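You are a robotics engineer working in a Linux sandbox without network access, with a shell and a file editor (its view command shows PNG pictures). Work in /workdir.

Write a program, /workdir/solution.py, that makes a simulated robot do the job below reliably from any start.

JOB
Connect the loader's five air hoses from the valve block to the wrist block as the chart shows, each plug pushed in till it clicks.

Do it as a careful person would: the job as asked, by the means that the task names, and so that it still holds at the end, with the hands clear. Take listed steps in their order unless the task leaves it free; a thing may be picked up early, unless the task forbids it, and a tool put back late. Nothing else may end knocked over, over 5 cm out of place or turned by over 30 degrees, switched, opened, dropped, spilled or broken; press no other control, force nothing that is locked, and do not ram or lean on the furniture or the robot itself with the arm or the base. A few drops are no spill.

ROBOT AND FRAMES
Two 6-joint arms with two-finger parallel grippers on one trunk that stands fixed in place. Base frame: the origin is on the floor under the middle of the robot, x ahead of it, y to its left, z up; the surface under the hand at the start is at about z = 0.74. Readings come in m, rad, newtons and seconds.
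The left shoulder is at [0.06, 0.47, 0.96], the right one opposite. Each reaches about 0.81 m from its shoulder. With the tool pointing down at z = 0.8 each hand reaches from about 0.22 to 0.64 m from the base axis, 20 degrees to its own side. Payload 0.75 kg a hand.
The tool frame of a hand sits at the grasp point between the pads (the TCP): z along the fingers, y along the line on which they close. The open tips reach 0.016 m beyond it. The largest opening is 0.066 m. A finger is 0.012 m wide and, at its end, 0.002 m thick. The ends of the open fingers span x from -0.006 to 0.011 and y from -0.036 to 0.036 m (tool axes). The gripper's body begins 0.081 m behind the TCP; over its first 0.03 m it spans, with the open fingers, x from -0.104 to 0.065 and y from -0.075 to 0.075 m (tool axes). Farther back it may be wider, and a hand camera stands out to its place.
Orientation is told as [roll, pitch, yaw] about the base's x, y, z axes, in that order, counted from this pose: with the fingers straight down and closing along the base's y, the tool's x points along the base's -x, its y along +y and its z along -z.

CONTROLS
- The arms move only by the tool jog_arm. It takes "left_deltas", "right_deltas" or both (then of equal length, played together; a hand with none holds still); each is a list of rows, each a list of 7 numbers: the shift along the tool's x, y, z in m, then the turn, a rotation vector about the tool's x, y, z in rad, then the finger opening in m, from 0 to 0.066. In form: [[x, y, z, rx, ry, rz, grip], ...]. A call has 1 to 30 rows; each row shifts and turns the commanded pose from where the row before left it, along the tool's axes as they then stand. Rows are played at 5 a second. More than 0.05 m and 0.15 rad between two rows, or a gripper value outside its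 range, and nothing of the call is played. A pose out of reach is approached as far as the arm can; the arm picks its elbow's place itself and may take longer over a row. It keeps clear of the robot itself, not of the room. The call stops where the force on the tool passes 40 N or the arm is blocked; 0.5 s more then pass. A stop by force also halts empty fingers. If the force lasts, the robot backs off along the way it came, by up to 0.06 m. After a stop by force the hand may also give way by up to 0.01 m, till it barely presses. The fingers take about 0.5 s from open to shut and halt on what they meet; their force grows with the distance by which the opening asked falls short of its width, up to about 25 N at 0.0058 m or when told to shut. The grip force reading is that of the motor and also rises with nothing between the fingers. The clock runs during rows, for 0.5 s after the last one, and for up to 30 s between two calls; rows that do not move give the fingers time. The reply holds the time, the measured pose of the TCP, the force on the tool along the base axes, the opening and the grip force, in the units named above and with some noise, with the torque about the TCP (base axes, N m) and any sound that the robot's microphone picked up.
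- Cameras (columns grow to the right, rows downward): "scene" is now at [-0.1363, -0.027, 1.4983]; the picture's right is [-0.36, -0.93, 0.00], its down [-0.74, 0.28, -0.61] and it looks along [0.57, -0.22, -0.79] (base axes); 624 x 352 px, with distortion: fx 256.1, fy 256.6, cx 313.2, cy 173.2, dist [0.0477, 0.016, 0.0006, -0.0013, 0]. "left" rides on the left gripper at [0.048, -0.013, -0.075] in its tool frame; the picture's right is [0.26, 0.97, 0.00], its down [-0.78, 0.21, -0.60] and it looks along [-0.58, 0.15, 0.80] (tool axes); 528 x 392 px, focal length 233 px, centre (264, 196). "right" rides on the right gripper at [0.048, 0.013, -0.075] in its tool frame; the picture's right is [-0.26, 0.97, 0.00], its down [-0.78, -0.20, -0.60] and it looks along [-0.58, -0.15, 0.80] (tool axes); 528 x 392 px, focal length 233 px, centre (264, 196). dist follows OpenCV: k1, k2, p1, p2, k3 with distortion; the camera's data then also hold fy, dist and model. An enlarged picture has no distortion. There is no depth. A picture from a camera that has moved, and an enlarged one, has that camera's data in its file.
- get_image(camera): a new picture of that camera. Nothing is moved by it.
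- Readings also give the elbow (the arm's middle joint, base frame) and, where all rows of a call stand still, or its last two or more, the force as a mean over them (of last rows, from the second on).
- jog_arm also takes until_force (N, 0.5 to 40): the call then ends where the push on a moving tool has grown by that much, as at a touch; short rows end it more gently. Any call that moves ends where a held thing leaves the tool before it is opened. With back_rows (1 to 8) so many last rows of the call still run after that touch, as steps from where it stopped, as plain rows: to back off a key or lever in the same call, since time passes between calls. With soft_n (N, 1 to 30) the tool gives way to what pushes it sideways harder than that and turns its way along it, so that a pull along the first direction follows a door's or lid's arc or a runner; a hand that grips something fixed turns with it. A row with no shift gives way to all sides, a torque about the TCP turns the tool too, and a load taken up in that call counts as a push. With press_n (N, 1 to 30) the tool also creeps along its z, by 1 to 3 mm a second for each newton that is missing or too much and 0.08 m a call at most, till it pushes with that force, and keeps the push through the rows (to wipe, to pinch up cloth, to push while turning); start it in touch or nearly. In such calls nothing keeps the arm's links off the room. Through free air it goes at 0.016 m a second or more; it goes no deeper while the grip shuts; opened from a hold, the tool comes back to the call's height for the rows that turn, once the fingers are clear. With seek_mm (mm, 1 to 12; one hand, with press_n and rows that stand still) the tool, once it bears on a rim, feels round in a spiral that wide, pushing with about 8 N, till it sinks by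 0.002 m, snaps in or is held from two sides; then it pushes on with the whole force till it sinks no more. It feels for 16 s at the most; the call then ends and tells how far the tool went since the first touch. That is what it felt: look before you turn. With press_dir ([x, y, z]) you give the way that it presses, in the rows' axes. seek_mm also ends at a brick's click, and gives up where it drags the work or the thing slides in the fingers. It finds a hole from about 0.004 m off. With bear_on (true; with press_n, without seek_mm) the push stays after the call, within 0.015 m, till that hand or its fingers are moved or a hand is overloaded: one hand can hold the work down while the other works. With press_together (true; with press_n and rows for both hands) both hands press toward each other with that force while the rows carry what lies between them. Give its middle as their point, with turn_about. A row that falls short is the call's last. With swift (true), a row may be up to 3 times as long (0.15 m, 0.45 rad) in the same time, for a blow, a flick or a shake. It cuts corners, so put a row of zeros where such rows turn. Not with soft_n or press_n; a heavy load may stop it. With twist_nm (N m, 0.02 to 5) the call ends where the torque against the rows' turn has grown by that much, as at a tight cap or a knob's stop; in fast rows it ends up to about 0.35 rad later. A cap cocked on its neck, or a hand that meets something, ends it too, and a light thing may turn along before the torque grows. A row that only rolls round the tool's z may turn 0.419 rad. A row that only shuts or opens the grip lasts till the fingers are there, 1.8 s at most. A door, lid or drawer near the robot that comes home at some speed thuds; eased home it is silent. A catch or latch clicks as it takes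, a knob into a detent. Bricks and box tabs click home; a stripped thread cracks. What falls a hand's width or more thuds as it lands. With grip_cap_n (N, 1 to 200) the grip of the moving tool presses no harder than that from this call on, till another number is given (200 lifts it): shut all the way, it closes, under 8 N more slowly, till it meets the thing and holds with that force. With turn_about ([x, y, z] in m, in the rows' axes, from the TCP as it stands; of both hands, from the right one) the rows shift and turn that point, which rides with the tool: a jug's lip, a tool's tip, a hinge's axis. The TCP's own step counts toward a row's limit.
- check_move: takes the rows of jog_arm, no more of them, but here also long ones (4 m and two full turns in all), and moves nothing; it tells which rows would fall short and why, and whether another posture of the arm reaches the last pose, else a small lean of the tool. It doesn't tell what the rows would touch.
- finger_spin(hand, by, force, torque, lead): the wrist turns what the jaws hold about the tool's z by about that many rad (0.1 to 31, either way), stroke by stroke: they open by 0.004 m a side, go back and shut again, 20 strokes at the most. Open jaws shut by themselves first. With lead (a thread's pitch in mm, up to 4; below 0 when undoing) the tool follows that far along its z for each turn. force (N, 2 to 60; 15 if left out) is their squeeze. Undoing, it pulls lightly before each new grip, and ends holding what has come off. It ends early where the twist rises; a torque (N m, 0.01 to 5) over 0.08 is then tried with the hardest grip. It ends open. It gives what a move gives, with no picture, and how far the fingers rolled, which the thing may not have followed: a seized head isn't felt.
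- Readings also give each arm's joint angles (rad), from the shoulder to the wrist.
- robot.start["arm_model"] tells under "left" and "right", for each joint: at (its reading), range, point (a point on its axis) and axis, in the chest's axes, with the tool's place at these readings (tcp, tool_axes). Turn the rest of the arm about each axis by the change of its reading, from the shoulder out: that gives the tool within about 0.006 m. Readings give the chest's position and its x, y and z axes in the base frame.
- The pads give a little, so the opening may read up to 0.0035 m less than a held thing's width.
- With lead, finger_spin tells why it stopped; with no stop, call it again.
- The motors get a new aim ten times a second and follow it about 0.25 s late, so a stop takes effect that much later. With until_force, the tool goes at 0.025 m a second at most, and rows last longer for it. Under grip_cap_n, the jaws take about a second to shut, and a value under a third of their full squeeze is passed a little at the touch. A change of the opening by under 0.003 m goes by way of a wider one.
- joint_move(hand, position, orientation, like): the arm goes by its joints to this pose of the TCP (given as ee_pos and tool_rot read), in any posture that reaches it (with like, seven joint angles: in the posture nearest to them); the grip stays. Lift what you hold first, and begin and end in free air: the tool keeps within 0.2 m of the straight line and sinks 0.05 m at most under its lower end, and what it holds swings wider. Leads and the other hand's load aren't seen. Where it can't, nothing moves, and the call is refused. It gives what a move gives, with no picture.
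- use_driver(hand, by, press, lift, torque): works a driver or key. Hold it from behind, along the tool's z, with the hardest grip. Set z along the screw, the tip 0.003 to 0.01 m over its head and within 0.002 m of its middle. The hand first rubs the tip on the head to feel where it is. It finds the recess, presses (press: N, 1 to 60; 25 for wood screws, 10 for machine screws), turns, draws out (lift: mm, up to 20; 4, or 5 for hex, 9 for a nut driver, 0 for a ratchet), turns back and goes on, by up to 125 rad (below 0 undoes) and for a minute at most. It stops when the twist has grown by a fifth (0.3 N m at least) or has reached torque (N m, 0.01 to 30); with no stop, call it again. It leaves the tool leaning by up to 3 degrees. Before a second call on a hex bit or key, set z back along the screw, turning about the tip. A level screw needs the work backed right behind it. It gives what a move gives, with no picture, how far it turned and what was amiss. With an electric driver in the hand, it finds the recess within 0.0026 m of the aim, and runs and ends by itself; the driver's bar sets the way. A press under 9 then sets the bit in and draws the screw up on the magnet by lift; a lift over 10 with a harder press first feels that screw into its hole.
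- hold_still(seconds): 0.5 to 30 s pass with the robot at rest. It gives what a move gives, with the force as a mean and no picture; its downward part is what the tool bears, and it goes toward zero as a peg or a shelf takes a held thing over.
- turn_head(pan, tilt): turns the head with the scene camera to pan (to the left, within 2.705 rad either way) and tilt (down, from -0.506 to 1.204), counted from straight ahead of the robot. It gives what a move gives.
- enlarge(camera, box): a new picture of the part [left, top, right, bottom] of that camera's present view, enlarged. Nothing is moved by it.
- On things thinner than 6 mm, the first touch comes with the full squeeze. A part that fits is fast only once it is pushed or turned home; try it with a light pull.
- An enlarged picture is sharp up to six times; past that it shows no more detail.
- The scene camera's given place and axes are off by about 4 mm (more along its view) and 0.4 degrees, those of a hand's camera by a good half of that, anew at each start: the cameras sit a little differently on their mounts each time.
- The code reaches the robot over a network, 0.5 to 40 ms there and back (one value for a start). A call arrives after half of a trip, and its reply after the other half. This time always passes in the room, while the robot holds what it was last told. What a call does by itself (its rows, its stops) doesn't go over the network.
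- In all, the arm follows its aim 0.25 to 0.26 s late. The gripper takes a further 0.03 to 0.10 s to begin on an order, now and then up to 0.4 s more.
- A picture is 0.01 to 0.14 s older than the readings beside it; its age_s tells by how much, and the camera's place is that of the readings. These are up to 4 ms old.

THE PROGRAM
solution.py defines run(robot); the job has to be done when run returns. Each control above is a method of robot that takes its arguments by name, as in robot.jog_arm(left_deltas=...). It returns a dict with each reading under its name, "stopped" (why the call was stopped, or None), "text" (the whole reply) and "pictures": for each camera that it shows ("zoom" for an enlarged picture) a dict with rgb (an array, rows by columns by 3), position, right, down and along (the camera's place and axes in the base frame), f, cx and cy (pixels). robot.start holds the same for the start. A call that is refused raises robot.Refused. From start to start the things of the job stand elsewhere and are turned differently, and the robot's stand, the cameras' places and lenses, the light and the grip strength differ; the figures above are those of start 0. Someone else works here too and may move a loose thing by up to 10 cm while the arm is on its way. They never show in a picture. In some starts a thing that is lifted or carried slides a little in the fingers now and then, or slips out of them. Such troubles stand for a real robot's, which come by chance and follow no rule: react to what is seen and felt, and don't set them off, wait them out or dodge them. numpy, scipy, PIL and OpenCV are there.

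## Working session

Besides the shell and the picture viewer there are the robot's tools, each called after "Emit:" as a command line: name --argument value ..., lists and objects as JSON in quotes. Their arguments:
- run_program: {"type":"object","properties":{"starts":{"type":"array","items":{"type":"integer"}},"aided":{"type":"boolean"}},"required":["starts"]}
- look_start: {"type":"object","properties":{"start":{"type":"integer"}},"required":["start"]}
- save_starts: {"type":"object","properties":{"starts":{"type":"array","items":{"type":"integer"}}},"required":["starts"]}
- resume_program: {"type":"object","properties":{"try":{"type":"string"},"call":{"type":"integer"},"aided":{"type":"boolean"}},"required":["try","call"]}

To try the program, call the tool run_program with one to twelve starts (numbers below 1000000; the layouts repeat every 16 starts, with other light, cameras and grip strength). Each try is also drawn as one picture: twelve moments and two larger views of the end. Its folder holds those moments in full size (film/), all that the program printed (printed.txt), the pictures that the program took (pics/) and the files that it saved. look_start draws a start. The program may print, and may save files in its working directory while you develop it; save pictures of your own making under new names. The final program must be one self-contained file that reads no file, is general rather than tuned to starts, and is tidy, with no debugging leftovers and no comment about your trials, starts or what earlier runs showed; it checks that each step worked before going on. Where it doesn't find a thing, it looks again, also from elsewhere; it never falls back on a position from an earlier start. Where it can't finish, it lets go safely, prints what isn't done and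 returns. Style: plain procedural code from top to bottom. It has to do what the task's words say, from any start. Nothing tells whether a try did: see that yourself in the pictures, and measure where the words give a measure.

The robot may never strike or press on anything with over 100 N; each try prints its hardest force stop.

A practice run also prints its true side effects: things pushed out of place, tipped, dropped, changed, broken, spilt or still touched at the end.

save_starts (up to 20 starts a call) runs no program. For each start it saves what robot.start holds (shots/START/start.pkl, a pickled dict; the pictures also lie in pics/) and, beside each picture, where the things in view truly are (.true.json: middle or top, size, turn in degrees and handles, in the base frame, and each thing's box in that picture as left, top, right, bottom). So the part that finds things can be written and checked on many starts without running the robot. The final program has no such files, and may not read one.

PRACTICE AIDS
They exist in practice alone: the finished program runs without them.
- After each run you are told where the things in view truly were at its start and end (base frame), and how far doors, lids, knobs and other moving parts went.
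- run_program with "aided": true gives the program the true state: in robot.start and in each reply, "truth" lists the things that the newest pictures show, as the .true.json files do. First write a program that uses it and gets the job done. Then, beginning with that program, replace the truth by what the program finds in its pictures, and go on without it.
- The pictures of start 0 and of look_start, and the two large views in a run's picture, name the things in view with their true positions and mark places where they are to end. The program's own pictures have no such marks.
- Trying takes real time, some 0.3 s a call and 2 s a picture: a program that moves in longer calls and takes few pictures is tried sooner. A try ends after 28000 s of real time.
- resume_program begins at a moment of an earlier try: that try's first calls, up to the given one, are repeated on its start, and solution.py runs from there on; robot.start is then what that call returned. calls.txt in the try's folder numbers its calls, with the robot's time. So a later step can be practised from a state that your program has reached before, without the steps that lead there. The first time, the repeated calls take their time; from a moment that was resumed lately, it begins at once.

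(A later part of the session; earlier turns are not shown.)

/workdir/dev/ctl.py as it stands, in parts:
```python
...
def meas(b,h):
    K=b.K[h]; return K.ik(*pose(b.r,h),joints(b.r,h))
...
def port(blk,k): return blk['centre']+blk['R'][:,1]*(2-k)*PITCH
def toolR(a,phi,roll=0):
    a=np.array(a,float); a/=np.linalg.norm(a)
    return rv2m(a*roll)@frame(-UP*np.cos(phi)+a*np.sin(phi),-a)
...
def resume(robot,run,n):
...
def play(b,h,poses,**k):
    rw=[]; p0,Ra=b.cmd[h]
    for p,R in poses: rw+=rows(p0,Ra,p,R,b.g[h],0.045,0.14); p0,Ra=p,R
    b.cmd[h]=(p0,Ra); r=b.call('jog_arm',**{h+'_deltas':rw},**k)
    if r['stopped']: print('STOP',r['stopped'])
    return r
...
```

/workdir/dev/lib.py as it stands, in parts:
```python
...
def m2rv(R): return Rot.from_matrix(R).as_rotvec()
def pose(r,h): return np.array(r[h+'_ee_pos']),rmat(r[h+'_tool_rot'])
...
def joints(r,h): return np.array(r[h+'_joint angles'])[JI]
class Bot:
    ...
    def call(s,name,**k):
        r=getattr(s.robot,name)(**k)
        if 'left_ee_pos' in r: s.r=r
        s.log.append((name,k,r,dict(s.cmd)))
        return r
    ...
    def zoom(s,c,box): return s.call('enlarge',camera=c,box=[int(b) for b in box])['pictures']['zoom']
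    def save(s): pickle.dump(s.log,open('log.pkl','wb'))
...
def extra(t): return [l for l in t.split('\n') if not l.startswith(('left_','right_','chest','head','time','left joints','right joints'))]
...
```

```bash
cd /workdir && cat dev/ctl.py && cat dev/plug.py && cat solution.py
```

```text
from plug import *
np.set_printoptions(precision=4,suppress=True,linewidth=200)
HI=np.array([4,4,10,6,1,5])*1e-3; LO=np.array([-4,-20,-3,-6,-4,-5])*1e-3
def meas(b,h):
    K=b.K[h]; return K.ik(*pose(b.r,h),joints(b.r,h))
def gojoints(b,h,qc,**k):
    p,R,_=b.K[h].fk(qc); return b.go(h,p,R,**k)
def settle(b,h,p,R,n=6,tol=0.0008,dbg=False):
    K=b.K[h]
    for it in range(n):
        q=meas(b,h); qs=K.ik(p,R,q); e=qs-q; pm,Rm=pose(b.r,h)
        if dbg: print('  settle',it,np.round((p-pm)*1e3,1),np.round(e*1e3),np.round((K.ik(*b.cmd[h],q)-q)*1e3))
        if np.linalg.norm(p-pm)<tol and np.linalg.norm(m2rv(Rm.T@R))<0.012: break
        o=K.ik(*b.cmd[h],q)-q
        o=np.where(e>0.0012,np.maximum(o,HI)+e,np.where(e<-0.0012,np.minimum(o,LO)+e,o))
        gojoints(b,h,q+o,step=0.005)
    return p-pose(b.r,h)[0]
def zoom_at(b,name,cam,P,half):
    H,W=cam['rgb'].shape[:2]; u,v=proj(cam,P)[0]; hv=half*H/W
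    u=np.clip(u,half,W-half); v=np.clip(v,hv,H-hv)
    return b.zoom(name,[u-half,v-hv,u+half,v+hv])
def survey(b):
    b.K={h:Kin(b.log[0][2],h) for h in('left','right')}
    b.go('left',[0.30,0.42,1.02],R0); b.go('right',[0.30,-0.45,1.02],R0)
    b.call('turn_head',pan=-0.08,tilt=0.85)
    c=b.pic('scene'); b.scene=c
    z=zoom_at(b,'scene',c,[0.55,-0.08,0.8],c['f']*0.45)
    B=[]
    for s,P,yaw in sorted(find_port_rows(z)[:2],key=lambda r:-r[1][1]):
        z=zoom_at(b,'scene',c,P+[0.01,0,0.01],52); P,yaw,_,sc,_=refine_block(z,P,yaw); B.append(learn_block(z,P,yaw))
    b.B=B
    return B
def port(blk,k): return blk['centre']+blk['R'][:,1]*(2-k)*PITCH
def toolR(a,phi,roll=0):
    a=np.array(a,float); a/=np.linalg.norm(a)
    return rv2m(a*roll)@frame(-UP*np.cos(phi)+a*np.sin(phi),-a)
def look_block(b,h,x0=np.zeros(6)):
    c=b.pic(h); p,R=pose(b.r,h); o=locate(c,b.B,p,x0)
    print(h,'locate',None if o is None else (np.round(o[0][:3]*1e3,1),np.round(np.degrees(o[0][3:]),1),o[1],round(o[2],2)))
    return None if o is None else o[0]
def toread(x,p,R): return p-x[:3],rv2m(x[3:]).T@R
def truth(r,name,near):
    T=[t for t in r.get('truth',[]) if t['name']==name]
    return min(T,key=lambda t:np.linalg.norm(np.array(t['centre'])-near)) if T else None
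def resume(robot,run,n):
    log=pickle.load(open(f'/workdir/runs/{run}/log.pkl','rb'))[:n+1]
    b=Bot.__new__(Bot); b.robot=robot; b.log=log; b.cmd=dict(log[n][3]); b.g={'left':0.066,'right':0.066}
    for nm,k,r,c in log:
        if 'left_ee_pos' in r: b.r=r
        for h in b.g:
            if h+'_deltas' in k and nm=='jog_arm': b.g[h]=k[h+'_deltas'][-1][6]
    b.K={h:Kin(log[0][2],h) for h in b.g}
    zs=[r['pictures']['zoom'] for nm,k,r,c in log if nm=='enlarge']
    b.scene=[r['pictures']['scene'] for nm,k,r,c in log if nm=='get_image' and k['camera']=='scene'][0]
    b.B=[learn_block(z,*refine_block(z,P,yaw)[:2]) for z,(s,P,yaw) in zip(zs[1:],sorted(find_port_rows(zs[0])[:2],key=lambda r:-r[1][1]))]
    return b
def inhand(b,h,ct,at,cam=None):
    cam=cam or b.zoom(h,[176,110,352,240]); p,Rt=pose(b.r,h); G=edge_maps(cam)
    c0=p+Rt@ct; a=Rt@at; R=plugR(a)
    F=[fit_plug(cam,G,c0,plugR(a,ro),c0,R,np.eye(3)/0.01,R[:,1:].T/0.1,(1.2,0.8,0.5,0.35,0.25)) for ro in np.radians([0,15,30,45,-7])]
    c,R,s=max(F,key=lambda f:f[2])
    return Rt.T@(c-p),Rt.T@R[:,0],s,cam
def play(b,h,poses,**k):
    rw=[]; p0,Ra=b.cmd[h]
    for p,R in poses: rw+=rows(p0,Ra,p,R,b.g[h],0.045,0.14); p0,Ra=p,R
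    b.cmd[h]=(p0,Ra); r=b.call('jog_arm',**{h+'_deltas':rw},**k)
    if r['stopped']: print('STOP',r['stopped'])
    return r
EDGE={h:np.array([[-4.5,-20,-7,-6,-4,-5],[4.5,5,8,6,2,5]])*1e-3 for h in('left','right')}
def creep(b,h,p,R,extra_q=0,learn=True,dbg=False,speed=0.001):
    K=b.K[h]; q=meas(b,h); qs=K.ik(p,R,q); e=qs-q; lo,hi=EDGE[h]; pm=pose(b.r,h)[0]
    up=e>0.0008; dn=e<-0.0008; mid=(lo+hi)/2; o=K.ik(*b.cmd[h],q)-q-extra_q
    edge=np.where(up,hi,np.where(dn,lo,np.clip(o,mid+0.7*(lo-mid),mid+0.7*(hi-mid)))); e=e*(up|dn)
    n=int(np.clip(np.ceil(np.linalg.norm(p-pm)/speed),2,12))
    Q=[q+extra_q+mid+0.85*(edge-mid)]+[q+extra_q+edge+e*(i+1)/n for i in range(n)]
    r=play(b,h,[K.fk(x)[:2] for x in Q])
    q2=meas(b,h); o=Q[-1]-extra_q-q2; mv=q2-q
    if learn:
        hi+=np.where(up&((mv>0.0008)|(o>hi)),0.6*(o-hi),0); lo+=np.where(dn&((mv<-0.0008)|(o<lo)),0.6*(o-lo),0)
    if dbg: print('  creep err',np.round((pose(r,h)[0]-p)*1e3,1),'e',np.round(e*1e3),'mv',np.round(mv*1e3),'o',np.round(o*1e3),r[h+'_force'],extra(r['text']))
    return r
def settle(b,h,p,R,n=6,tol=0.0009,dbg=False):
    for it in range(n):
        pm,Rm=pose(b.r,h)
        if np.linalg.norm(p-pm)<tol and np.linalg.norm(m2rv(Rm.T@R))<0.012: break
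        creep(b,h,p,R,dbg=dbg)
    return p-pose(b.r,h)[0]
from vis import *
# plug frame: x along the nose, origin at the middle of the hexagon
HEX_R=0.00853; HEX_L=0.0124; NOSE_R=0.0032; NOSE_TIP=0.0245; FER_R=(0.0054,0.0045); FER_END=-0.0205; HOSE_R=0.003
def plug_edges(eye):
    """visible edge points of the plug seen from eye (plug frame): points, tangents, kind"""
    ang=np.arange(6)*np.pi/3; V=np.c_[np.zeros(6),np.cos(ang),np.sin(ang)]*HEX_R
    N=np.c_[np.zeros(6),np.cos(ang+np.pi/6),np.sin(ang+np.pi/6)]
    seen=N@eye>HEX_R*0.866; X=np.array([1.,0,0]); P=[];T=[];W=[]
    def line(a,b,n,w):
        for t in (np.arange(n)+1)/(n+1): P.append(a+t*(b-a));T.append(b-a);W.append(w)
    for k in range(6):
        if seen[k] or seen[k-1]: line(V[k]-X*HEX_L,V[k]+X*HEX_L,10,int(seen[k] and seen[k-1]))
        for s in(-1,1):
            cap=s*eye[0]>HEX_L
            if seen[k] or cap: line(V[k]+X*s*HEX_L,V[(k+1)%6]+X*s*HEX_L,5,int(seen[k] and cap))
    side=np.cross(X,eye); side/=np.linalg.norm(side); near=np.cross(side,X)
    for s in(-1,1):
        line(X*HEX_L+s*side*NOSE_R,X*(NOSE_TIP-NOSE_R)+s*side*NOSE_R,5,2)
        line(-X*HEX_L+s*side*FER_R[0],X*FER_END+s*side*FER_R[1],4,2)
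    c=X*(NOSE_TIP-NOSE_R); fw=np.cross(eye-c,side); fw*=np.sign(fw[0])/np.linalg.norm(fw)
    for t in np.linspace(-1.3,1.3,9):
        P.append(c+NOSE_R*(fw*np.cos(t)+side*np.sin(t)));T.append(side*np.cos(t)-fw*np.sin(t));W.append(2)
    for t in np.linspace(-1.3,1.3,9):
        P.append(-X*HEX_L+FER_R[0]*(near*np.cos(t)+side*np.sin(t)));T.append(side*np.cos(t)-near*np.sin(t));W.append(2)
    P=np.array(P);T=np.array(T);W=np.array(W); T/=np.linalg.norm(T,axis=1)[:,None]
    d=eye-P; d/=np.linalg.norm(d,axis=1)[:,None]
    S=P[:,None]+d[:,None]*np.arange(0.001,0.04,0.001)[None,:,None]
    x=S[...,0]; r=np.hypot(S[...,1],S[...,2])
    body=(np.abs(x)<HEX_L)&((S@N.T).max(2)<HEX_R*0.866-0.0001)
    rear=(x<-HEX_L)&(r<np.where(x>FER_END,FER_R[1]-0.0002,HOSE_R+0.0005))
    nose=(x>HEX_L)&(x<NOSE_TIP-0.001)&(r<NOSE_R-0.0006)
    ok=~(body|rear|nose).any(1)
    return P[ok],T[ok],W[ok]
def edge_maps(cam):
    L=blur(np.log(cam['rgb'].astype(np.float32)+20),1.0)
    return cv2.Sobel(L,-1,1,0,scale=1/8),cv2.Sobel(L,-1,0,1,scale=1/8)
def sample(img,U): return cv2.remap(img,(U[...,0]-0.5).astype(np.float32),(U[...,1]-0.5).astype(np.float32),cv2.INTER_LINEAR)
def fit_plug(cam,G,c,R,c0,R0_,sig_p,sig_r,widths=(1.6,1.2,0.8,0.5,0.35,0.25)):
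    """sig_p: 3x3 whitening of position error; sig_r: 2 whitening rows for axis error"""
    for w in widths:
        P,T,W=plug_edges(R.T@(cam['position']-c)); Pw=c+P@R.T
        U=proj(cam,Pw); t=proj(cam,Pw+1e-4*T@R.T)-U; n=np.c_[t[:,1],-t[:,0]]; n/=np.linalg.norm(n,axis=1)[:,None]
        px=cam['f']*0.001/((c-cam['position'])@cam['along']); off=np.linspace(-2.5,2.5,41)*w*px
        S=U[:,None]+n[:,None]*off[None,:,None]
        g=sample(G[0],S)*n[:,0,None,None]+sample(G[1],S)*n[:,1,None,None]
        E=np.linalg.norm(g,axis=2); E=E/(E+0.04)
        top=(E>=np.roll(E,1,1))&(E>=np.roll(E,-1,1)); top[:,[0,-1]]=False
        A=E*top*np.exp(-0.5*(off/(w*px))**2); k=A.argmax(1); i=np.arange(len(k)); wt=A[i,k]; k=np.clip(k,1,39)
        a,b_,d=E[i,k-1],E[i,k],E[i,k+1]
        dist=(off[k]+(off[1]-off[0])*np.clip(0.5*(a-d)/np.minimum(a-2*b_+d,-1e-9),-1,1))/px
        J=np.array([((proj(cam,Pw+D)-U)*n).sum(1) for D in [np.eye(3)[j]*1e-5 for j in range(3)]+[np.cross(np.eye(3)[j]*1e-5,Pw-c) for j in range(3)]]).T/1e-5/px
        ax=R[:,0]; Jp=np.zeros((6,6)); Jp[:3,:3]=sig_p; Jp[3:5,3:]=sig_r@np.cross(np.eye(3),ax).T; Jp[5,3:]=ax/0.5
        rp=np.r_[sig_p@(c0-c),sig_r@(R0_[:,0]-ax),0]
        x=np.zeros(6); s=max(0.3*w,0.12)
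        for _ in range(4):
            ww=wt/(1+((dist-J@x)/(2*s))**2)/(2*s)**2
            x=np.linalg.solve(J.T@(J*ww[:,None])+Jp.T@Jp,J.T@(ww*dist)+Jp.T@rp)
        c=c+x[:3]; R=rv2m(x[3:])@R
    return c,R,float(np.mean(E[i,k]*(wt>0)*np.exp(-0.5*((dist-J@x)/0.2)**2)))
def draw_plug(cam,c,R,im=None,k=2):
    im=cv2.resize(np.ascontiguousarray(cam['rgb'][...,::-1]),None,fx=k,fy=k,interpolation=cv2.INTER_CUBIC) if im is None else im
    P,T,W=plug_edges(R.T@(cam['position']-c))
    for u,w in zip(proj(cam,c+P@R.T),W): cv2.circle(im,(int((u[0]*k-0.5)*16),int((u[1]*k-0.5)*16)),24,[(255,0,255),(255,255,0),(0,0,255)][w],-1,cv2.LINE_AA,4)
    return im
def plugR(a,roll=0):
    a=np.array(a,float); a/=np.linalg.norm(a); y=np.cross(UP,a); y/=np.linalg.norm(y)
    return np.c_[a,y,np.cross(a,y)]@rv2m([roll,0,0])
import sys; sys.path.insert(0,'/workdir/dev')
from ctl import *
def run(robot):
    b=resume(robot,'007_start0',53); B=b.B; h='left'
    try:
        Q=port(B[0],2); ax=B[0]['R'][:,0]
        ct,at=np.array([-0.0016,0.0028,0.0152]),np.array([-0.946,0.03,0.32])
        x=np.r_[np.array([7.8,-0.6,-6.5])*1e-3,np.radians([3.8,-1.1,-1.2])]
        def state(tag):
            nonlocal ct,at,x
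            ct,at,s,cam=inhand(b,h,ct,at); x=look_block(b,h,x); p,R=pose(b.r,h); Rt=rv2m(x[3:])@R
            tip=p+x[:3]+Rt@(ct+at*NOSE_TIP)
            print(tag,'score %.2f'%s,ct,at,'tip-port',np.round((tip-Q)*1e3,1),'axis',Rt@at)
            return Rt
        for d in (0.012,0.004):
            Rt=state('align'); Rn=rv2m(np.cross(Rt@at,ax))@Rt
            P=Q-d*ax-Rn@(ct+at*NOSE_TIP); print(settle(b,h,*toread(x,P,Rn),n=5,dbg=True))
        Rt=state('ready'); b.zoom('right',[220,130,330,212])
        P=Q-Rt@(ct+at*NOSE_TIP); p0,Ra=toread(x,P,Rt)
        for d in (-2,0,2,4,6,8,10,12,14):
            r=creep(b,h,p0+ax*d*1e-3,Ra,learn=d<1,dbg=True)
            if d in(0,6,14): b.zoom('right',[220,130,330,212]); b.zoom(h,[176,110,352,240])
        print(EDGE[h])
    finally: b.save()
```

```bash
cd /workdir && cat dev/vis.py; cat tmp/an5.py; cat tmp/mont.py
```

```text
import numpy as np, cv2
from scipy.optimize import least_squares
from lib import *
PITCH=0.0445; PORT_Z=0.78; TOP=0.036
UP=np.array([0,0,1.])
def warp(cam,origin,eu,ev,w,h,res,img=None):
    """picture sampled on a plane; pixel (i,j) is origin+res*(i*eu+j*ev)"""
    K=np.array([[cam['f'],0,cam['cx']-0.5],[0,cam['f'],cam['cy']-0.5],[0,0,1]])
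    R=np.array([cam['right'],cam['down'],cam['along']])
    H=K@R@np.c_[eu*res,ev*res,origin-cam['position']]
    img=cam['rgb'].astype(np.float32) if img is None else img
    return cv2.warpPerspective(img,H,(w,h),flags=cv2.INTER_LINEAR|cv2.WARP_INVERSE_MAP,borderMode=cv2.BORDER_CONSTANT,borderValue=0)
def blur(a,s): return cv2.GaussianBlur(a,(0,0),s)
def brass(im):
    im=im+12
    return np.log(np.minimum(im[...,0],im[...,1]*1.3)/im[...,2])
def ring_kernel(res,r=0.009,w=0.0013):
    n=int(0.015/res); g=np.arange(-n,n+1)*res; d=np.hypot(*np.meshgrid(g,g))
    k=np.exp(-0.5*((d-r)/w)**2); m=d<0.0145
    k=(k-k[m].mean())*m
    return (k/np.linalg.norm(k)).astype(np.float32)
def ring_score(im,res):
    b=brass(im); k=ring_kernel(res); m=(np.abs(k)>0).astype(np.float32); m/=m.sum()
    var=cv2.filter2D(b*b,-1,m)-cv2.filter2D(b,-1,m)**2
    return cv2.filter2D(b,-1,k)/np.sqrt((np.maximum(var,0)+0.03**2)*(np.abs(k)>0).sum())
def find_port_rows(cam):
    res=0.001; best=[]
    for yaw in np.radians(np.arange(-12,12.1,1.5)):
        ex=np.array([np.cos(yaw),np.sin(yaw),0]); ey=np.cross(UP,ex)
        o=np.array([0.55,-0.08,PORT_Z])+0.2*ex+0.5*ey
        s=ring_score(warp(cam,o,-ey,-ex,1000,400,res),res)
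        s=cv2.dilate(s,np.ones((3,3),np.uint8))
        row=np.sort([np.roll(s,int(round(k*PITCH/res)),1) for k in range(-2,3)],0)
        row=(row.mean(0)+row[0])/2
        for _ in range(3):
            j,i=np.unravel_index(row.argmax(),row.shape)
            best.append((row[j,i],o-ey*i*res-ex*j*res,yaw)); row[:,max(0,i-200):i+200]=-1
    best.sort(key=lambda b:-b[0]); out=[]
    for b in best:
        if all(np.linalg.norm(b[1]-o[1])>0.2 for o in out): out.append(b)
    return out[:3]
def peak(s):
    j,i=np.unravel_index(s.argmax(),s.shape)
    if 0<i<s.shape[1]-1 and 0<j<s.shape[0]-1:
        a,b,c=s[j,i-1:i+2]; di=0.5*(a-c)/min(a-2*b+c,-1e-9)
        a,b,c=s[j-1:j+2,i]; dj=0.5*(a-c)/min(a-2*b+c,-1e-9)
        return i+di,j+dj,float(b)
    return i,j,-1.0
def yawmat(y): return rv2m([0,0,y])
def refine_block(cam,centre,yaw):
    res=0.0005
    for it in range(3):
        R=yawmat(yaw); ex,ey=R[:,0],R[:,1]; pts=[];sc=[]
        for k in range(5):
            o=centre+ey*((2-k)*PITCH+0.025)+UP*0.025
            s=ring_score(warp(cam,o,-ey,-UP,101,101,res),res)[34:67,34:67]
            i,j,v=peak(s); P=o-ey*(i+34)*res-UP*(j+34)*res
            d=P-cam['position']; pts.append(cam['position']+d*(PORT_Z-cam['position'][2])/d[2]); sc.append(v)
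        pts=np.array(pts); centre=pts.mean(0); e=(np.arange(2,-3,-1)@pts)/10
        yaw=np.arctan2(-e[0],e[1])
    resid=pts-centre-np.outer(np.arange(2,-3,-1),e)
    return centre,yaw,np.linalg.norm(e),np.array(sc),resid
RES=0.0005
def faces(blk):
    c,R=blk['centre'],blk['R']; ex,ey=R[:,0],R[:,1]
    return [(c+0.14*ey+0.06*UP,-ey,-UP,560,240),(c+0.14*ey+0.07*ex+TOP*UP,-ey,-ex,560,180)]
def texture(im):
    g=np.log(im[...,:2].mean(2)+20)
    return blur(g,1.2)-blur(g,5)
def learn_block(cam,centre,yaw):
    blk=dict(centre=centre,R=yawmat(yaw),patches=[])
    for f,(o,eu,ev,w,h) in enumerate(faces(blk)):
        t=texture(warp(cam,o,eu,ev,w,h,RES))
        if f==0:
            boxes=[(280+(k-2)*89,120,26,26) for k in range(5)]+[(280+(k-2)*89+d,76,22,18) for k in range(5) for d in(-14,14)]+[(280+k*36,170,24,16) for k in range(-2,3)]
        else:
            boxes=[(280+(k-2)*89+d,112,22,22) for k in range(5) for d in(-14,14)]+[(280+k*40,66,26,18) for k in range(-2,3)]
        for i,j,a,b in boxes:
            blk['patches'].append((f,i,j,t[j-b:j+b+1,i-a:i+a+1].copy()))
    return blk
def moved(cam,x,pivot):
    R=rv2m(x[3:]); c=dict(cam)
    c['position']=pivot+R@(cam['position']-pivot)+x[:3]
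    for k in('right','down','along'): c[k]=R@cam[k]
    return c
def match_block(cam,blk,reach,least=0.6):
    out=[]; F=faces(blk)
    T=[texture(warp(cam,*f,RES)) for f in F]
    T=[cv2.copyMakeBorder(t,reach,reach,reach,reach,cv2.BORDER_CONSTANT) for t in T]
    for f,i,j,p in blk['patches']:
        b,a=p.shape[0]//2,p.shape[1]//2
        s=cv2.matchTemplate(T[f][j-b:j+b+1+2*reach,i-a:i+a+1+2*reach],p,cv2.TM_CCOEFF_NORMED)
        di,dj,v=peak(s)
        if v>least:
            o,eu,ev=F[f][:3]; P=o+RES*(i*eu+j*ev); Q=P+RES*((di-reach)*eu+(dj-reach)*ev)
            out.append((P,proj(cam,Q)[0],v,f))
    return out
def locate(cam,blocks,pivot,x0=np.zeros(6),reaches=(40,12,5),dbg=False):
    x=np.array(x0,float)
    for reach in reaches:
        c=moved(cam,x,pivot); M=[m for b in blocks for m in match_block(c,b,reach)]
        if len(M)<4: return None
        P=np.array([m[0] for m in M]); U=np.array([m[1] for m in M]); sc=np.linalg.norm(P-c['position'],axis=1)/cam['f']/0.0003
        def res(x): return ((proj(moved(cam,x,pivot),P)-U)*sc[:,None]).ravel()
        for fs in ((10,3,1) if reach>10 else (1,)):
            x=least_squares(lambda x:np.r_[res(x),(x-x0)/[.01,.01,.01,.06,.06,.06]],x,loss='cauchy',f_scale=fs,x_scale=[.001]*3+[.01]*3).x
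        e=np.hypot(*res(x).reshape(-1,2).T)*0.3
        if dbg: print('   reach',reach,len(M),(e<1).sum(),np.round(np.median(e),2))
    return x,int((e<1).sum()),float(np.median(e)),P[e<1]
import sys,time; sys.path.insert(0,'dev'); sys.path.insert(0,'tmp')
from plug import *
import plug
from mont import mont
np.set_printoptions(precision=4,suppress=True,linewidth=200)
def pics(run):
    log=pickle.load(open(f'runs/{run}/log.pkl','rb')); out=[]
    for i,(n,k,r,cmd) in enumerate(log):
        if 'left_ee_pos' in r: last=r
        if n in('get_image','enlarge'): out.append((i,n,k['camera'],list(r['pictures'].values())[0],last))
    return out
if __name__=='__main__':
  Z=[p for p in pics('007_start0') if p[1]=='enlarge' and p[2]=='left']
  Z4=[p for p in pics('004_start0') if p[1]=='enlarge' and p[2]=='left']
  ims=[]
  for (i,n,h,cam,r),uv,d in zip(Z+[Z4[2],Z4[0]],[(291,163),(281,195),(271,182),(271,182),(271,182),(372,163),(445,55)],[.125,.09,.09,.09,.09,.155,.155]):
    p,Rt=pose(r,h); v=ray(cam,*uv); c0=cam['position']+v/np.linalg.norm(v)*d
    a=Rt@[-np.cos(0.35),0,np.sin(0.35)]
    if d>0.15:
        c0=onz(cam,*uv,0.752); a=onz(cam,uv[0]+50,uv[1]+(-5 if uv[0]<400 else 8),0.752)-c0
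    R=plugR(a); G=edge_maps(cam); t=time.time()
    F=[fit_plug(cam,G,c0,plugR(a,ro),c0,R,np.eye(3)/0.01,R[:,1:].T/0.1) for ro in np.radians([0,15,30,45])]
    c,R,s=max(F,key=lambda f:f[2])
    print(i,np.round([f[2] for f in F],2),'c',c,'tool c',Rt.T@(c-p)*1e3,'axis',Rt.T@R[:,0],'tip',Rt.T@(c+R[:,0]*NOSE_TIP-p)*1e3,round(time.time()-t,2))
    im=draw_plug(cam,c,R); u,v=(proj(cam,c)[0]*2).astype(int); im=cv2.copyMakeBorder(im,300,300,300,300,0)
    ims.append(im[v+20:v+560,u+80:u+520])
  mont(ims,'tmp/a.png',4)
import sys,cv2,numpy as np
def mont(files,out,cols=3,scale=1.0,label=True):
    ims=[]
    for f in files:
        im=cv2.imread(f) if isinstance(f,str) else f
        if scale!=1: im=cv2.resize(im,None,fx=scale,fy=scale,interpolation=cv2.INTER_CUBIC if scale>1 else cv2.INTER_AREA)
        if label and isinstance(f,str): cv2.putText(im,f[-32:],(3,12),0,0.4,(255,0,255),1)
        ims.append(im)
    h=max(i.shape[0] for i in ims); w=max(i.shape[1] for i in ims)
    rows=(len(ims)+cols-1)//cols
    M=np.zeros((rows*h,cols*w,3),np.uint8)
    for k,i in enumerate(ims):
        M[k//cols*h:k//cols*h+i.shape[0],k%cols*w:k%cols*w+i.shape[1]]=i
    cv2.imwrite(out,M)
if __name__=='__main__':
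    mont(sys.argv[4:],sys.argv[1],int(sys.argv[2]),float(sys.argv[3]))
```

```bash
cd /workdir && ls runs/010_start0 runs/010_start0/pics | head -60; cat runs/010_start0/printed.txt | tail -50; cat shots/0/*scene*.true.json 2>/dev/null | head -50; ls shots/0 shots/0/pics
```

```text
runs/010_start0:
calls.txt
film
film.png
log.pkl
pics
printed.txt
solution.py

runs/010_start0/pics:
064_zoom.json
064_zoom.png
065_zoom.json
065_zoom.png
066_left.json
066_left.png
074_zoom.json
074_zoom.png
075_left.json
075_left.png
082_zoom.json
082_zoom.png
083_left.json
083_left.png
084_zoom.json
084_zoom.png
088_zoom.json
088_zoom.png
089_zoom.json
089_zoom.png
093_zoom.json
093_zoom.png
094_zoom.json
094_zoom.png
101_zoom.json
101_zoom.png
102_zoom.json
102_zoom.png
left locate (array([ 7.6, -0.6, -6.7]), array([ 3.4, -1.3, -1.3]), 5, 0.11)
align score 0.63 [-0.0008  0.0024  0.0158] [-0.946   0.0243  0.3233] tip-port [-21.8   3.5  -3.8] axis [0.9996 0.0206 0.0204]
  creep err [-1.4 -1.1  0.8] e [-19.  22. -64.  46.  40. -80.] mv [-18.  21. -66.  57.  45. -85.] o [-5.  6. -5. -5. -3. -0.] [-7.5, 6.5, 0.7] []
  creep err [-0.8  0.  -0.8] e [ -0.   1.   2. -11.  -5.   5.] mv [-1.  1.  6. -6. -8.  3.] o [ -2.   6.   5. -11.  -1.   7.] [0.8, -0.3, 2.3] []
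  creep err [-0.7  0.5 -0.6] e [ 0.  0. -3. -5.  3.  2.] mv [-0. -0. -1. -2.  3.  0.] o [ -2.   2.  -8. -12.  -1.   8.] [-4.4, 5.0, 0.4] []
  creep err [ 1.5 -0.9  2.7] e [ 0.  0. -3. -3.  0.  2.] mv [ -1.  -0. -10.  -1.   5.   2.] o [ -2.   3.   0. -12.  -6.   8.] [-5.6, 6.2, 1.3] []
  creep err [0.8 0.9 0.6] e [ 1.  1.  8. -2. -5.  0.] mv [ 0.  2.  2. -6.  4.  5.] o [  5.   4.  11.  -8. -11.   1.] [-1.8, 1.5, 1.8] []
[-0.0008 -0.0009 -0.0006]
left locate (array([ 6.3, -0.3, -5.7]), array([ 3.3, -0.9, -1.5]), 6, 0.08)
align score 0.57 [-0.0017  0.0034  0.0166] [-0.9591  0.0048  0.283 ] tip-port [-11.5   1.8   1.9] axis [ 0.9992 -0.0207  0.0348]
  creep err [-1.8  0.2 -0.3] e [-17.  39. -81.  46.  61. -36.] mv [-17.  38. -79.  54.  66. -38.] o [-5.  7. -5. -8. -5. -0.] [-7.3, 7.7, 1.2] []
  creep err [ 0.2 -1.3  0.3] e [-0.  1. -2. -8. -4.  2.] mv [ 0.  4. -9. -4. -1.  2.] o [ -4.   3.   3. -14. -11.   7.] [-4.3, 5.0, 2.2] []
  creep err [ 1.8 -0.1  0.2] e [-0. -3.  7. -4. -3. -0.] mv [ -1.   0.   1. -10.  -2.  -0.] o [ -2. -23.  15.  -7. -10.   6.] [6.6, -8.1, -2.5] []
  creep err [-0.8 -0.8 -1.1] e [ 1. -3.  6.  5. -1. -0.] mv [ 2. -2.  7.  8. -3.  5.] o [  4. -23.  12.  -8.  -7.   1.] [8.0, -7.6, -3.4] []
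  creep err [-1.5  1.6 -1.8] e [-1. -2. -0. -3.  2. -5.] mv [-1. -3.  8. -5.  0. -1.] o [ -5. -21.   2.  -6.  -1.  -5.] [3.9, -4.3, -3.3] []
[ 0.0015 -0.0016  0.0018]
left locate (array([ 6.5, -0.3, -5.8]), array([ 3.5, -0.7, -1.5]), 8, 0.09)
ready score 0.66 [-0.0015  0.0033  0.0161] [-0.9598  0.0072  0.2807] tip-port [-5.7  1.9 -1.5] axis [ 1.      0.0027 -0.0022]
  creep err [-0.8  1.5 -0.4] e [ -3.  11. -28.   3.  15.  -7.] mv [ -2.  10. -23.  -3.  19.  -2.] o [-6.  6. -5. -1. -5. -8.] [-7.1, 7.2, 2.5] []
  creep err [-0.8  0.5  0.2] e [ -4.   7. -14.   7.   1.  -9.] mv [ -1.   6. -15.   2.   8.  -4.] o [ -8.   6.  -2.   2. -11. -12.] [-7.7, 7.5, 1.8] []
  creep err [-1.  -0.2  0.7] e [ -5.   5.  -9.   7.  -3. -10.] mv [ -5.   5. -12.  14.   5. -13.] o [ -7.   6.   0.  -7. -16.  -6.] [-7.7, 6.3, 2.9] []
  creep err [-2.  -0.1  0.5] e [-2.  6. -7. -6. -3. -0.] mv [-1.  3. -6. -1.  4. -2.] o [ -8.   8.  -3. -13. -16.  -4.] [-11.5, 8.8, 2.5] []
  creep err [-1.9 -0.2  0.1] e [ -4.   7. -11.  -4.  -3.  -3.] mv [ -2.   7. -12.   1.   6.  -8.] o [ -9.   6.  -1. -12. -17.  -4.] [-8.2, 6.5, 3.8] []
  creep err [-3.2 -0.3 -0.3] e [-4.  6. -9. -3. -4.  1.] mv [-0.  4. -6. -1.  3.  6.] o [-11.   7.  -6.  -9. -15.   2.] [-6.7, 3.9, 4.6] []
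  creep err [-5.  -0.2 -1.1] e [ -7.   7. -13.  -1.  -3.  -9.] mv [ -1.   5.  -7.   5.   7. -17.] o [-12.   8.  -9. -13. -18.  -2.] [-13.5, 10.8, 4.4] []
  creep err [-6.2 -1.4 -2.3] e [ -8.   8. -16.  -4.  -5.   4.] mv [  1.  11. -18.   1.  12.   8.] o [-16.   2.  -1. -13. -26.   3.] [-6.5, 3.2, 2.7] []
  creep err [-8.1 -1.2 -2.7] e [-11.   2.  -9.  -4. -13.  -8.] mv [ -1.   5.  -9.   3.  11. -13.] o [-17.   3.  -2. -14. -32.  -4.] [-14.2, 10.5, 3.8] []
[[-0.0071 -0.0218 -0.0024 -0.0072 -0.0084 -0.0095]
 [ 0.0042  0.0055  0.0123  0.     -0.008   0.0075]]
shots/0:
pics
start.pkl

shots/0/pics:
000_left.json
000_left.png
000_left.true.json
000_right.json
000_right.png
000_right.true.json
000_scene.json
000_scene.png
000_scene.true.json
```

View /workdir/tmp/a.png

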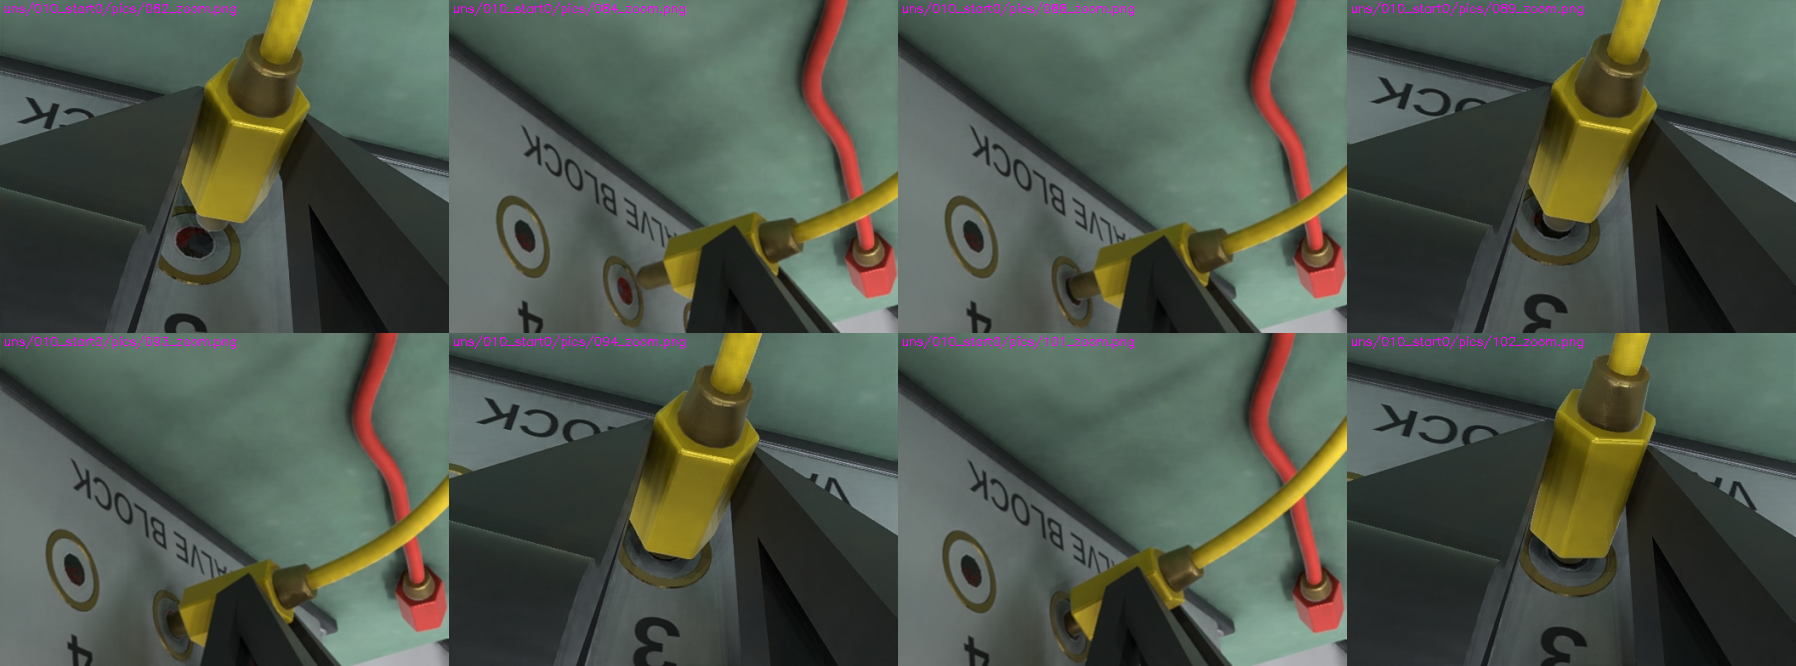

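View /workdir/start0/pics/000_scene.png

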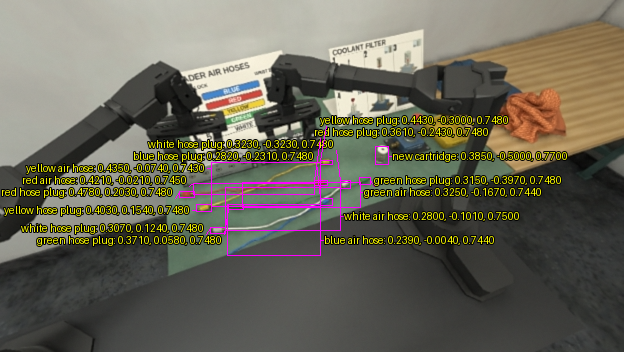

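```bash
cd /workdir && cat runs/010_start0/calls.txt | sed -n '50,110p' | cut -c1-150; cat shots/0/pics/000_scene.true.json | head -c 1500
```

```text
50 51.6 s enlarge
51 55.6 s jog_arm
52 55.6 s get_image
53 55.8 s enlarge
54 59.8 s enlarge
55 60.0 s get_image
56 63.6 s jog_arm
57 64.7 s jog_arm
58 65.9 s jog_arm
59 67.1 s jog_arm
60 68.6 s jog_arm
61 68.7 s enlarge
62 68.9 s get_image
63 71.9 s jog_arm
64 73.0 s jog_arm
65 74.2 s jog_arm
66 75.3 s jog_arm
67 76.5 s jog_arm
68 76.5 s enlarge
69 76.8 s get_image
70 77.2 s enlarge
71 78.9 s jog_arm
72 80.5 s jog_arm
73 80.5 s enlarge
74 80.6 s enlarge
75 82.0 s jog_arm
76 83.6 s jog_arm
77 85.4 s jog_arm
78 85.4 s enlarge
79 85.4 s enlarge
80 87.0 s jog_arm
81 89.0 s jog_arm
82 91.3 s jog_arm
83 93.9 s jog_arm
84 94.0 s enlarge
85 94.0 s enlarge
{"time_s": 0.0, "things": [{"name": "green air hose", "centre": [0.325, -0.167, 0.744], "corners": [[0.313, -0.376, 0.748], [0.313, -0.376, 0.748], [0.364, 0.038, 0.748], [0.364, 0.038, 0.748]], "top_z": 0.748, "box": [242, 182, 360, 207]}, {"name": "green hose plug", "centre": [0.371, 0.058, 0.748], "size": [0.015, 0.018, 0.046], "yaw": 50.0, "tilt": 90, "foot_top_z": [0.74, 0.755], "box": [228, 204, 243, 209]}, {"name": "green hose plug", "centre": [0.315, -0.397, 0.748], "size": [0.015, 0.018, 0.046], "yaw": 116.0, "tilt": 90, "foot_top_z": [0.74, 0.755], "box": [359, 177, 370, 184]}, {"name": "blue air hose", "centre": [0.239, -0.004, 0.744], "corners": [[0.2, 0.202, 0.748], [0.278, -0.21, 0.748], [0.278, -0.21, 0.748], [0.2, 0.202, 0.748]], "top_z": 0.748, "box": [227, 204, 320, 255]}, {"name": "blue hose plug", "centre": [0.282, -0.231, 0.748], "size": [0.015, 0.018, 0.046], "yaw": 21.0, "tilt": 90, "foot_top_z": [0.74, 0.755], "box": [320, 198, 332, 205]}, {"name": "white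 air hose", "centre": [0.28, -0.101, 0.75], "corners": [[0.301, 0.104, 0.748], [0.316, -0.303, 0.749], [0.316, -0.303, 0.749], [0.301, 0.104, 0.748]], "top_z": 0.758, "box": [225, 187, 340, 230]}, {"name": "white hose plug", "centre": [0.307, 0.124, 0.748], "size": [0.015, 0.018, 0.046], "yaw": 165.0, "tilt": 90, "foot_top_z": [0.736, 0.759], "box": [210, 227, 225, 233]}, {"name": "white hose plug", "centre": [0.323, -0.323, 0.748], "size": [0.015, 0.018, 0.046], "yaw": 21.0, "tilt": 88, "foot_top_z": 
```

```bash
cd /workdir && cat > solution.py <<'EOF'
import sys; sys.path.insert(0,'/workdir/dev')
from ctl import *
def tr(r):
    return [(t['centre'],t['yaw'],t['tilt']) for t in r.get('truth',[]) if t['name']=='yellow hose plug' and t['centre'][1]>0]
def run(robot):
    b=resume(robot,'010_start0',76); B=b.B; h='left'
    try:
        Q=port(B[0],2); ax=B[0]['R'][:,0]; print(Q)
        for F in (8,14,20,28):
            p,R=pose(b.r,h)
            r=b.call('jog_arm',left_deltas=[[0,0,0,0,0,0,0]]*10,press_n=F,press_dir=list(map(float,R.T@ax)))
            print(F,(pose(r,h)[0]-p)*1e3,np.degrees(m2rv(pose(r,h)[1]@R.T)),r[h+'_force'],r[h+'_opening'],r['stopped'],extra(r['text']))
            b.zoom('right',[220,130,330,212]); print(tr(b.log[-1][2])); b.zoom(h,[176,110,352,240])
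        print(r['text'])
    finally: b.save()
EOF
```

```text
(no output)
```

Emit:
resume_program --try "010_start0" --call 76 --aided true

```text
start 0: the program ran to its end; ended at 97 s after 12 calls; force stops 2, the hardest at 40 N; side effects: ah yellow hose a is still touched; picture: runs/011_start0/film.png
truly, at the start (base frame, m): green air hose middle [0.325, -0.167, 0.744]; green hose plug middle [0.371, 0.058, 0.748], turned 50.0 degrees; green hose plug middle [0.315, -0.397, 0.748], turned 116.0 degrees; blue air hose middle [0.239, -0.004, 0.744]; blue hose plug middle [0.282, -0.231, 0.748], turned 21.0 degrees; white air hose middle [0.28, -0.101, 0.75]; white hose plug middle [0.307, 0.124, 0.748], turned 165.0 degrees; white hose plug middle [0.323, -0.323, 0.748], turned 21.0 degrees; red air hose middle [0.421, -0.021, 0.745]; red hose plug middle [0.478, 0.203, 0.748], turned 27.0 degrees; red hose plug middle [0.361, -0.243, 0.748], turned 106.0 degrees; yellow air hose middle [0.435, -0.074, 0.743]; yellow hose plug middle [0.403, 0.154, 0.748], turned 53.0 degrees; yellow hose plug middle [0.443, -0.3, 0.748], turned 36.0 degrees; new cartridge middle [0.385, -0.5, 0.77], turned 90.0 degrees
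truly, at the end (base frame, m): green air hose middle [0.325, -0.167, 0.744]; green hose plug middle [0.371, 0.058, 0.748], turned 50.0 degrees; green hose plug middle [0.315, -0.397, 0.748], turned 116.0 degrees; blue air hose middle [0.239, -0.004, 0.744]; blue hose plug middle [0.282, -0.231, 0.748], turned 21.0 degrees; white air hose middle [0.28, -0.101, 0.75]; white hose plug middle [0.307, 0.124, 0.748], turned 165.0 degrees; white hose plug middle [0.323, -0.323, 0.748], turned 21.0 degrees; red air hose middle [0.418, -0.02, 0.745]; red hose plug middle [0.478, 0.203, 0.748], turned 63.0 degrees; red hose plug middle [0.361, -0.243, 0.748], turned -3.0 degrees; yellow air hose middle [0.425, -0.079, 0.749]; yellow hose plug middle [0.499, 0.08, 0.78], turned -64.0 degrees; yellow hose plug middle [0.447, -0.3, 0.748], turned 179.0 degrees; hose chart middle [0.738, -0.055, 0.873], turned -85.0 degrees
[0.5194 0.0807 0.78  ]
8 [ 3.9 -1.4 -3.9] [ 0.8122  0.5997 -0.2972] [-17.5, 12.7, 3.8] 0.0154 None []
[([0.499, 0.079, 0.782], -56.0, 99)]
14 [ 1.5  0.1 -2.2] [ 0.6978  0.9921 -0.1069] [-24.3, 18.9, 8.3] 0.0149 None []
[([0.499, 0.08, 0.78], -55.0, 103)]
20 [ 4.5 -0.1 -2.5] [ 0.8694  1.1644 -0.0246] [3.3, -4.3, 3.7] 0.014 stopped in row 10 (left hand): the force on the tool passed its limit at 40 N (the readings are from after the stop); the commanded pose is now the measured one ['stops so far: 1, the hardest at 40 N', 'stopped in row 10 (left hand): the force on the tool passed its limit at 40 N (the readings are from after the stop); the commanded pose is now the measured one']
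[([0.5, 0.08, 0.78], -63.0, 105)]
28 [ 3.3 -0.2 -1.4] [1.6491 2.2619 0.0475] [8.1, -8.4, 0.9] 0.0141 stopped in row 6 (left hand): the force on the tool passed its limit at 40 N (the readings are from after the stop); the commanded pose is now the measured one ['stops so far: 2, the hardest at 40 N', 'stopped in row 6 (left hand): the force on the tool passed its limit at 40 N (the readings are from after the stop); the commanded pose is now the measured one']
[([0.499, 0.08, 0.78], -64.0, 103)]
time: 97.1
left_ee_pos: [0.4977, 0.0759, 0.7914]
left_tool_rot: [0.018, -0.176, 0.014]
left_force: [8.1, -8.4, 0.9]
left_mean force: [-15.4, 12.18, 6.22]
left_ft_torque: [0.05, 0.23, -0.03]
left_opening: 0.0141
left_grip_force: 24.9
left_joint angles: [0.78, 0.969, 0.0, 0.916, -0.152, 1.15, 0.848]
left_elbow: [0.2592, 0.2738, 1.0799]
right_ee_pos: [0.4385, -0.0594, 0.8413]
right_tool_rot: [0.005, -0.495, 1.231]
right_force: [-0.7, -0.7, 0.4]
right_mean force: [-2.52, -2.13, 0.07]
right_ft_torque: [0.04, 0.07, -0.04]
right_opening: 0.066
right_grip_force: 0.0
right_joint angles: [0.745, 0.595, 0.0, 1.529, 0.403, 0.613, -0.771]
right_elbow: [0.2177, -0.323, 1.1738]
left joints allow a turn about the tool's z of: [3.84, -2.094]
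chest position: [0.0, 0.0, 0.96]
chest axes: [[1.0, -0.0001, 0.0001], [0.0001, 1.0, 0.0], [-0.0001, 0.0, 1.0]]
head pan, tilt: [-0.082, 0.852]
stops so far: 2, the hardest at 40 N
stopped in row 6 (left hand): the force on the tool passed its limit at 40 N (the readings are from after the stop); the commanded pose is now the measured one
```

```bash
cd /workdir && ls runs/011_start0/pics/*.png && python3 tmp/mont.py tmp/a.png 4 0.85 runs/011_start0/pics/*zoom.png
```

```text
runs/011_start0/pics/095_zoom.png
runs/011_start0/pics/096_zoom.png
runs/011_start0/pics/098_zoom.png
runs/011_start0/pics/099_zoom.png
runs/011_start0/pics/102_zoom.png
runs/011_start0/pics/103_zoom.png
runs/011_start0/pics/105_zoom.png
runs/011_start0/pics/106_zoom.png
```

View /workdir/tmp/a.png

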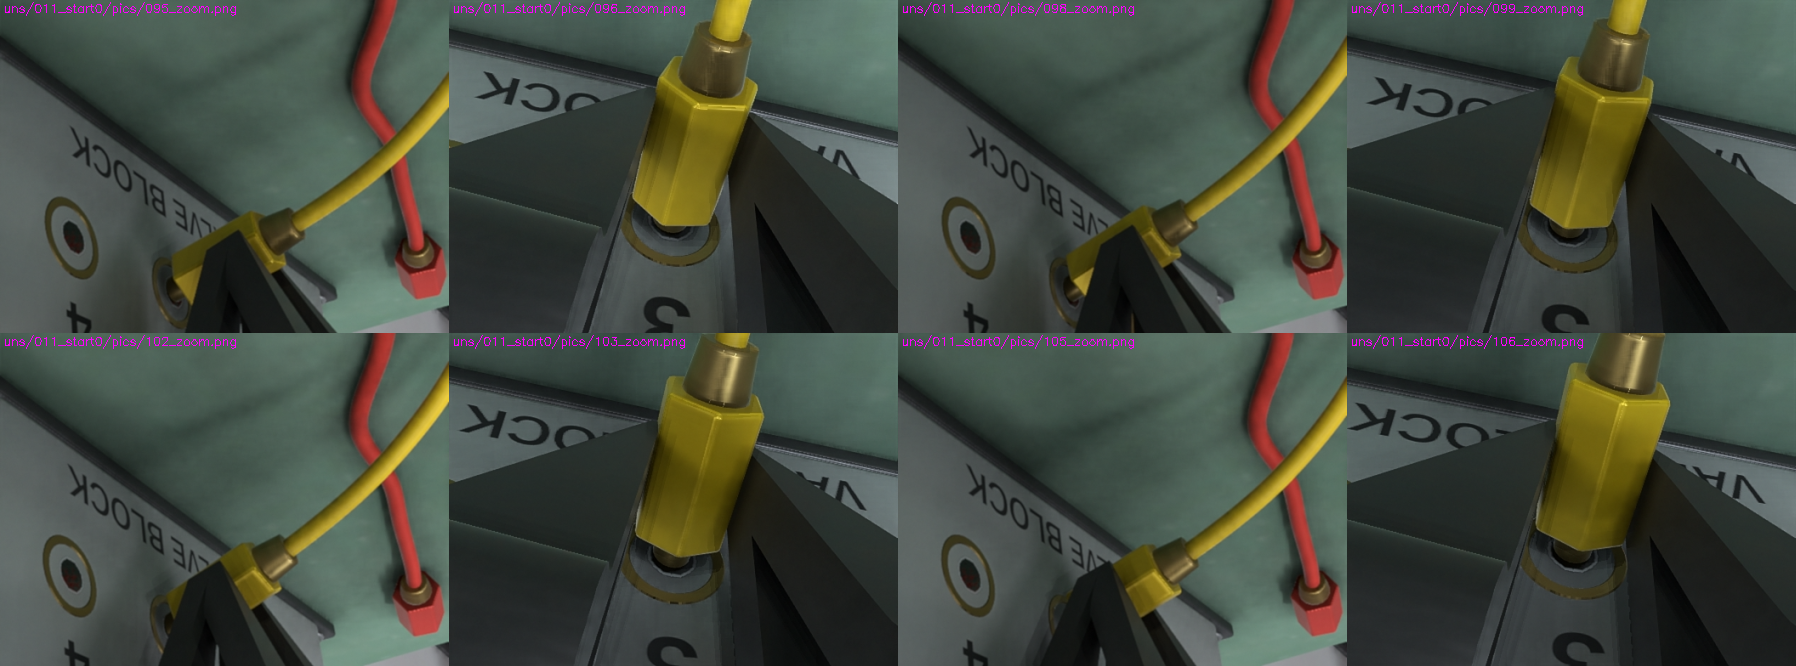

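```bash
cd /workdir && cat > solution.py <<'EOF'
import sys; sys.path.insert(0,'/workdir/dev')
from ctl import *
def run(robot):
    b=Bot(robot); b.K={h:Kin(robot.start,h) for h in('left','right')}; D=[]
    rng=np.random.default_rng(0)
    def rec(h,tag):
        r=b.r; q=meas(b,h); J=b.K[h].fk(q)[2]; tau=-J.T@np.r_[r[h+'_force'],r[h+'_ft_torque']]
        o=b.K[h].ik(*b.cmd[h],q)-q; D.append((h,tag,q,o,tau,joints(r,h)))
        print(h,tag,'q',np.round(q*1e3),'o',np.round(o*1e3,1),'tau',np.round(tau,2),r['stopped'] or '')
    try:
        b.go('right',[0.30,-0.45,1.02],R0)
        for h,y in(('left',0.08),('right',-0.2)):
            K=b.K[h]; rec(h,'init')
            R=toolR([1,0,0],0.6); p=np.array([0.46,y,0.85])
            b.go(h,p,R,g=0.0); rec(h,'arrive')
            q0=K.ik(p,R,meas(b,h))
            for a in(0.04,-0.04,0.04,0.05,0.03,0.02,0.01,0,-0.01,-0.02,-0.03,-0.02,-0.01,0,0.01,0.02):
                play(b,h,[K.fk(q0+a*np.array([1,1,-1,1,1,1]))[:2]]*3); rec(h,'all%+.2f'%a)
            b.call('hold_still',seconds=3); rec(h,'hold')
            for rep in range(4):
                dq=rng.normal(0,0.01,6); A=np.array([8,20,12,10,8,8])*1e-3
                play(b,h,[K.fk(q0+dq+A*s*k)[:2] for k in(1.3,1.1,0.95,0.8,0.65,0.5,0.3) for s in(1,1,-1,-1)]+[K.fk(q0+dq)[:2]]); rec(h,'dither')
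            b.go(h,[0.30,0.42 if h=='left' else -0.45,1.02],R0)
    finally: b.save(); pickle.dump(D,open('D.pkl','wb'))
EOF
```

```text
(no output)
```

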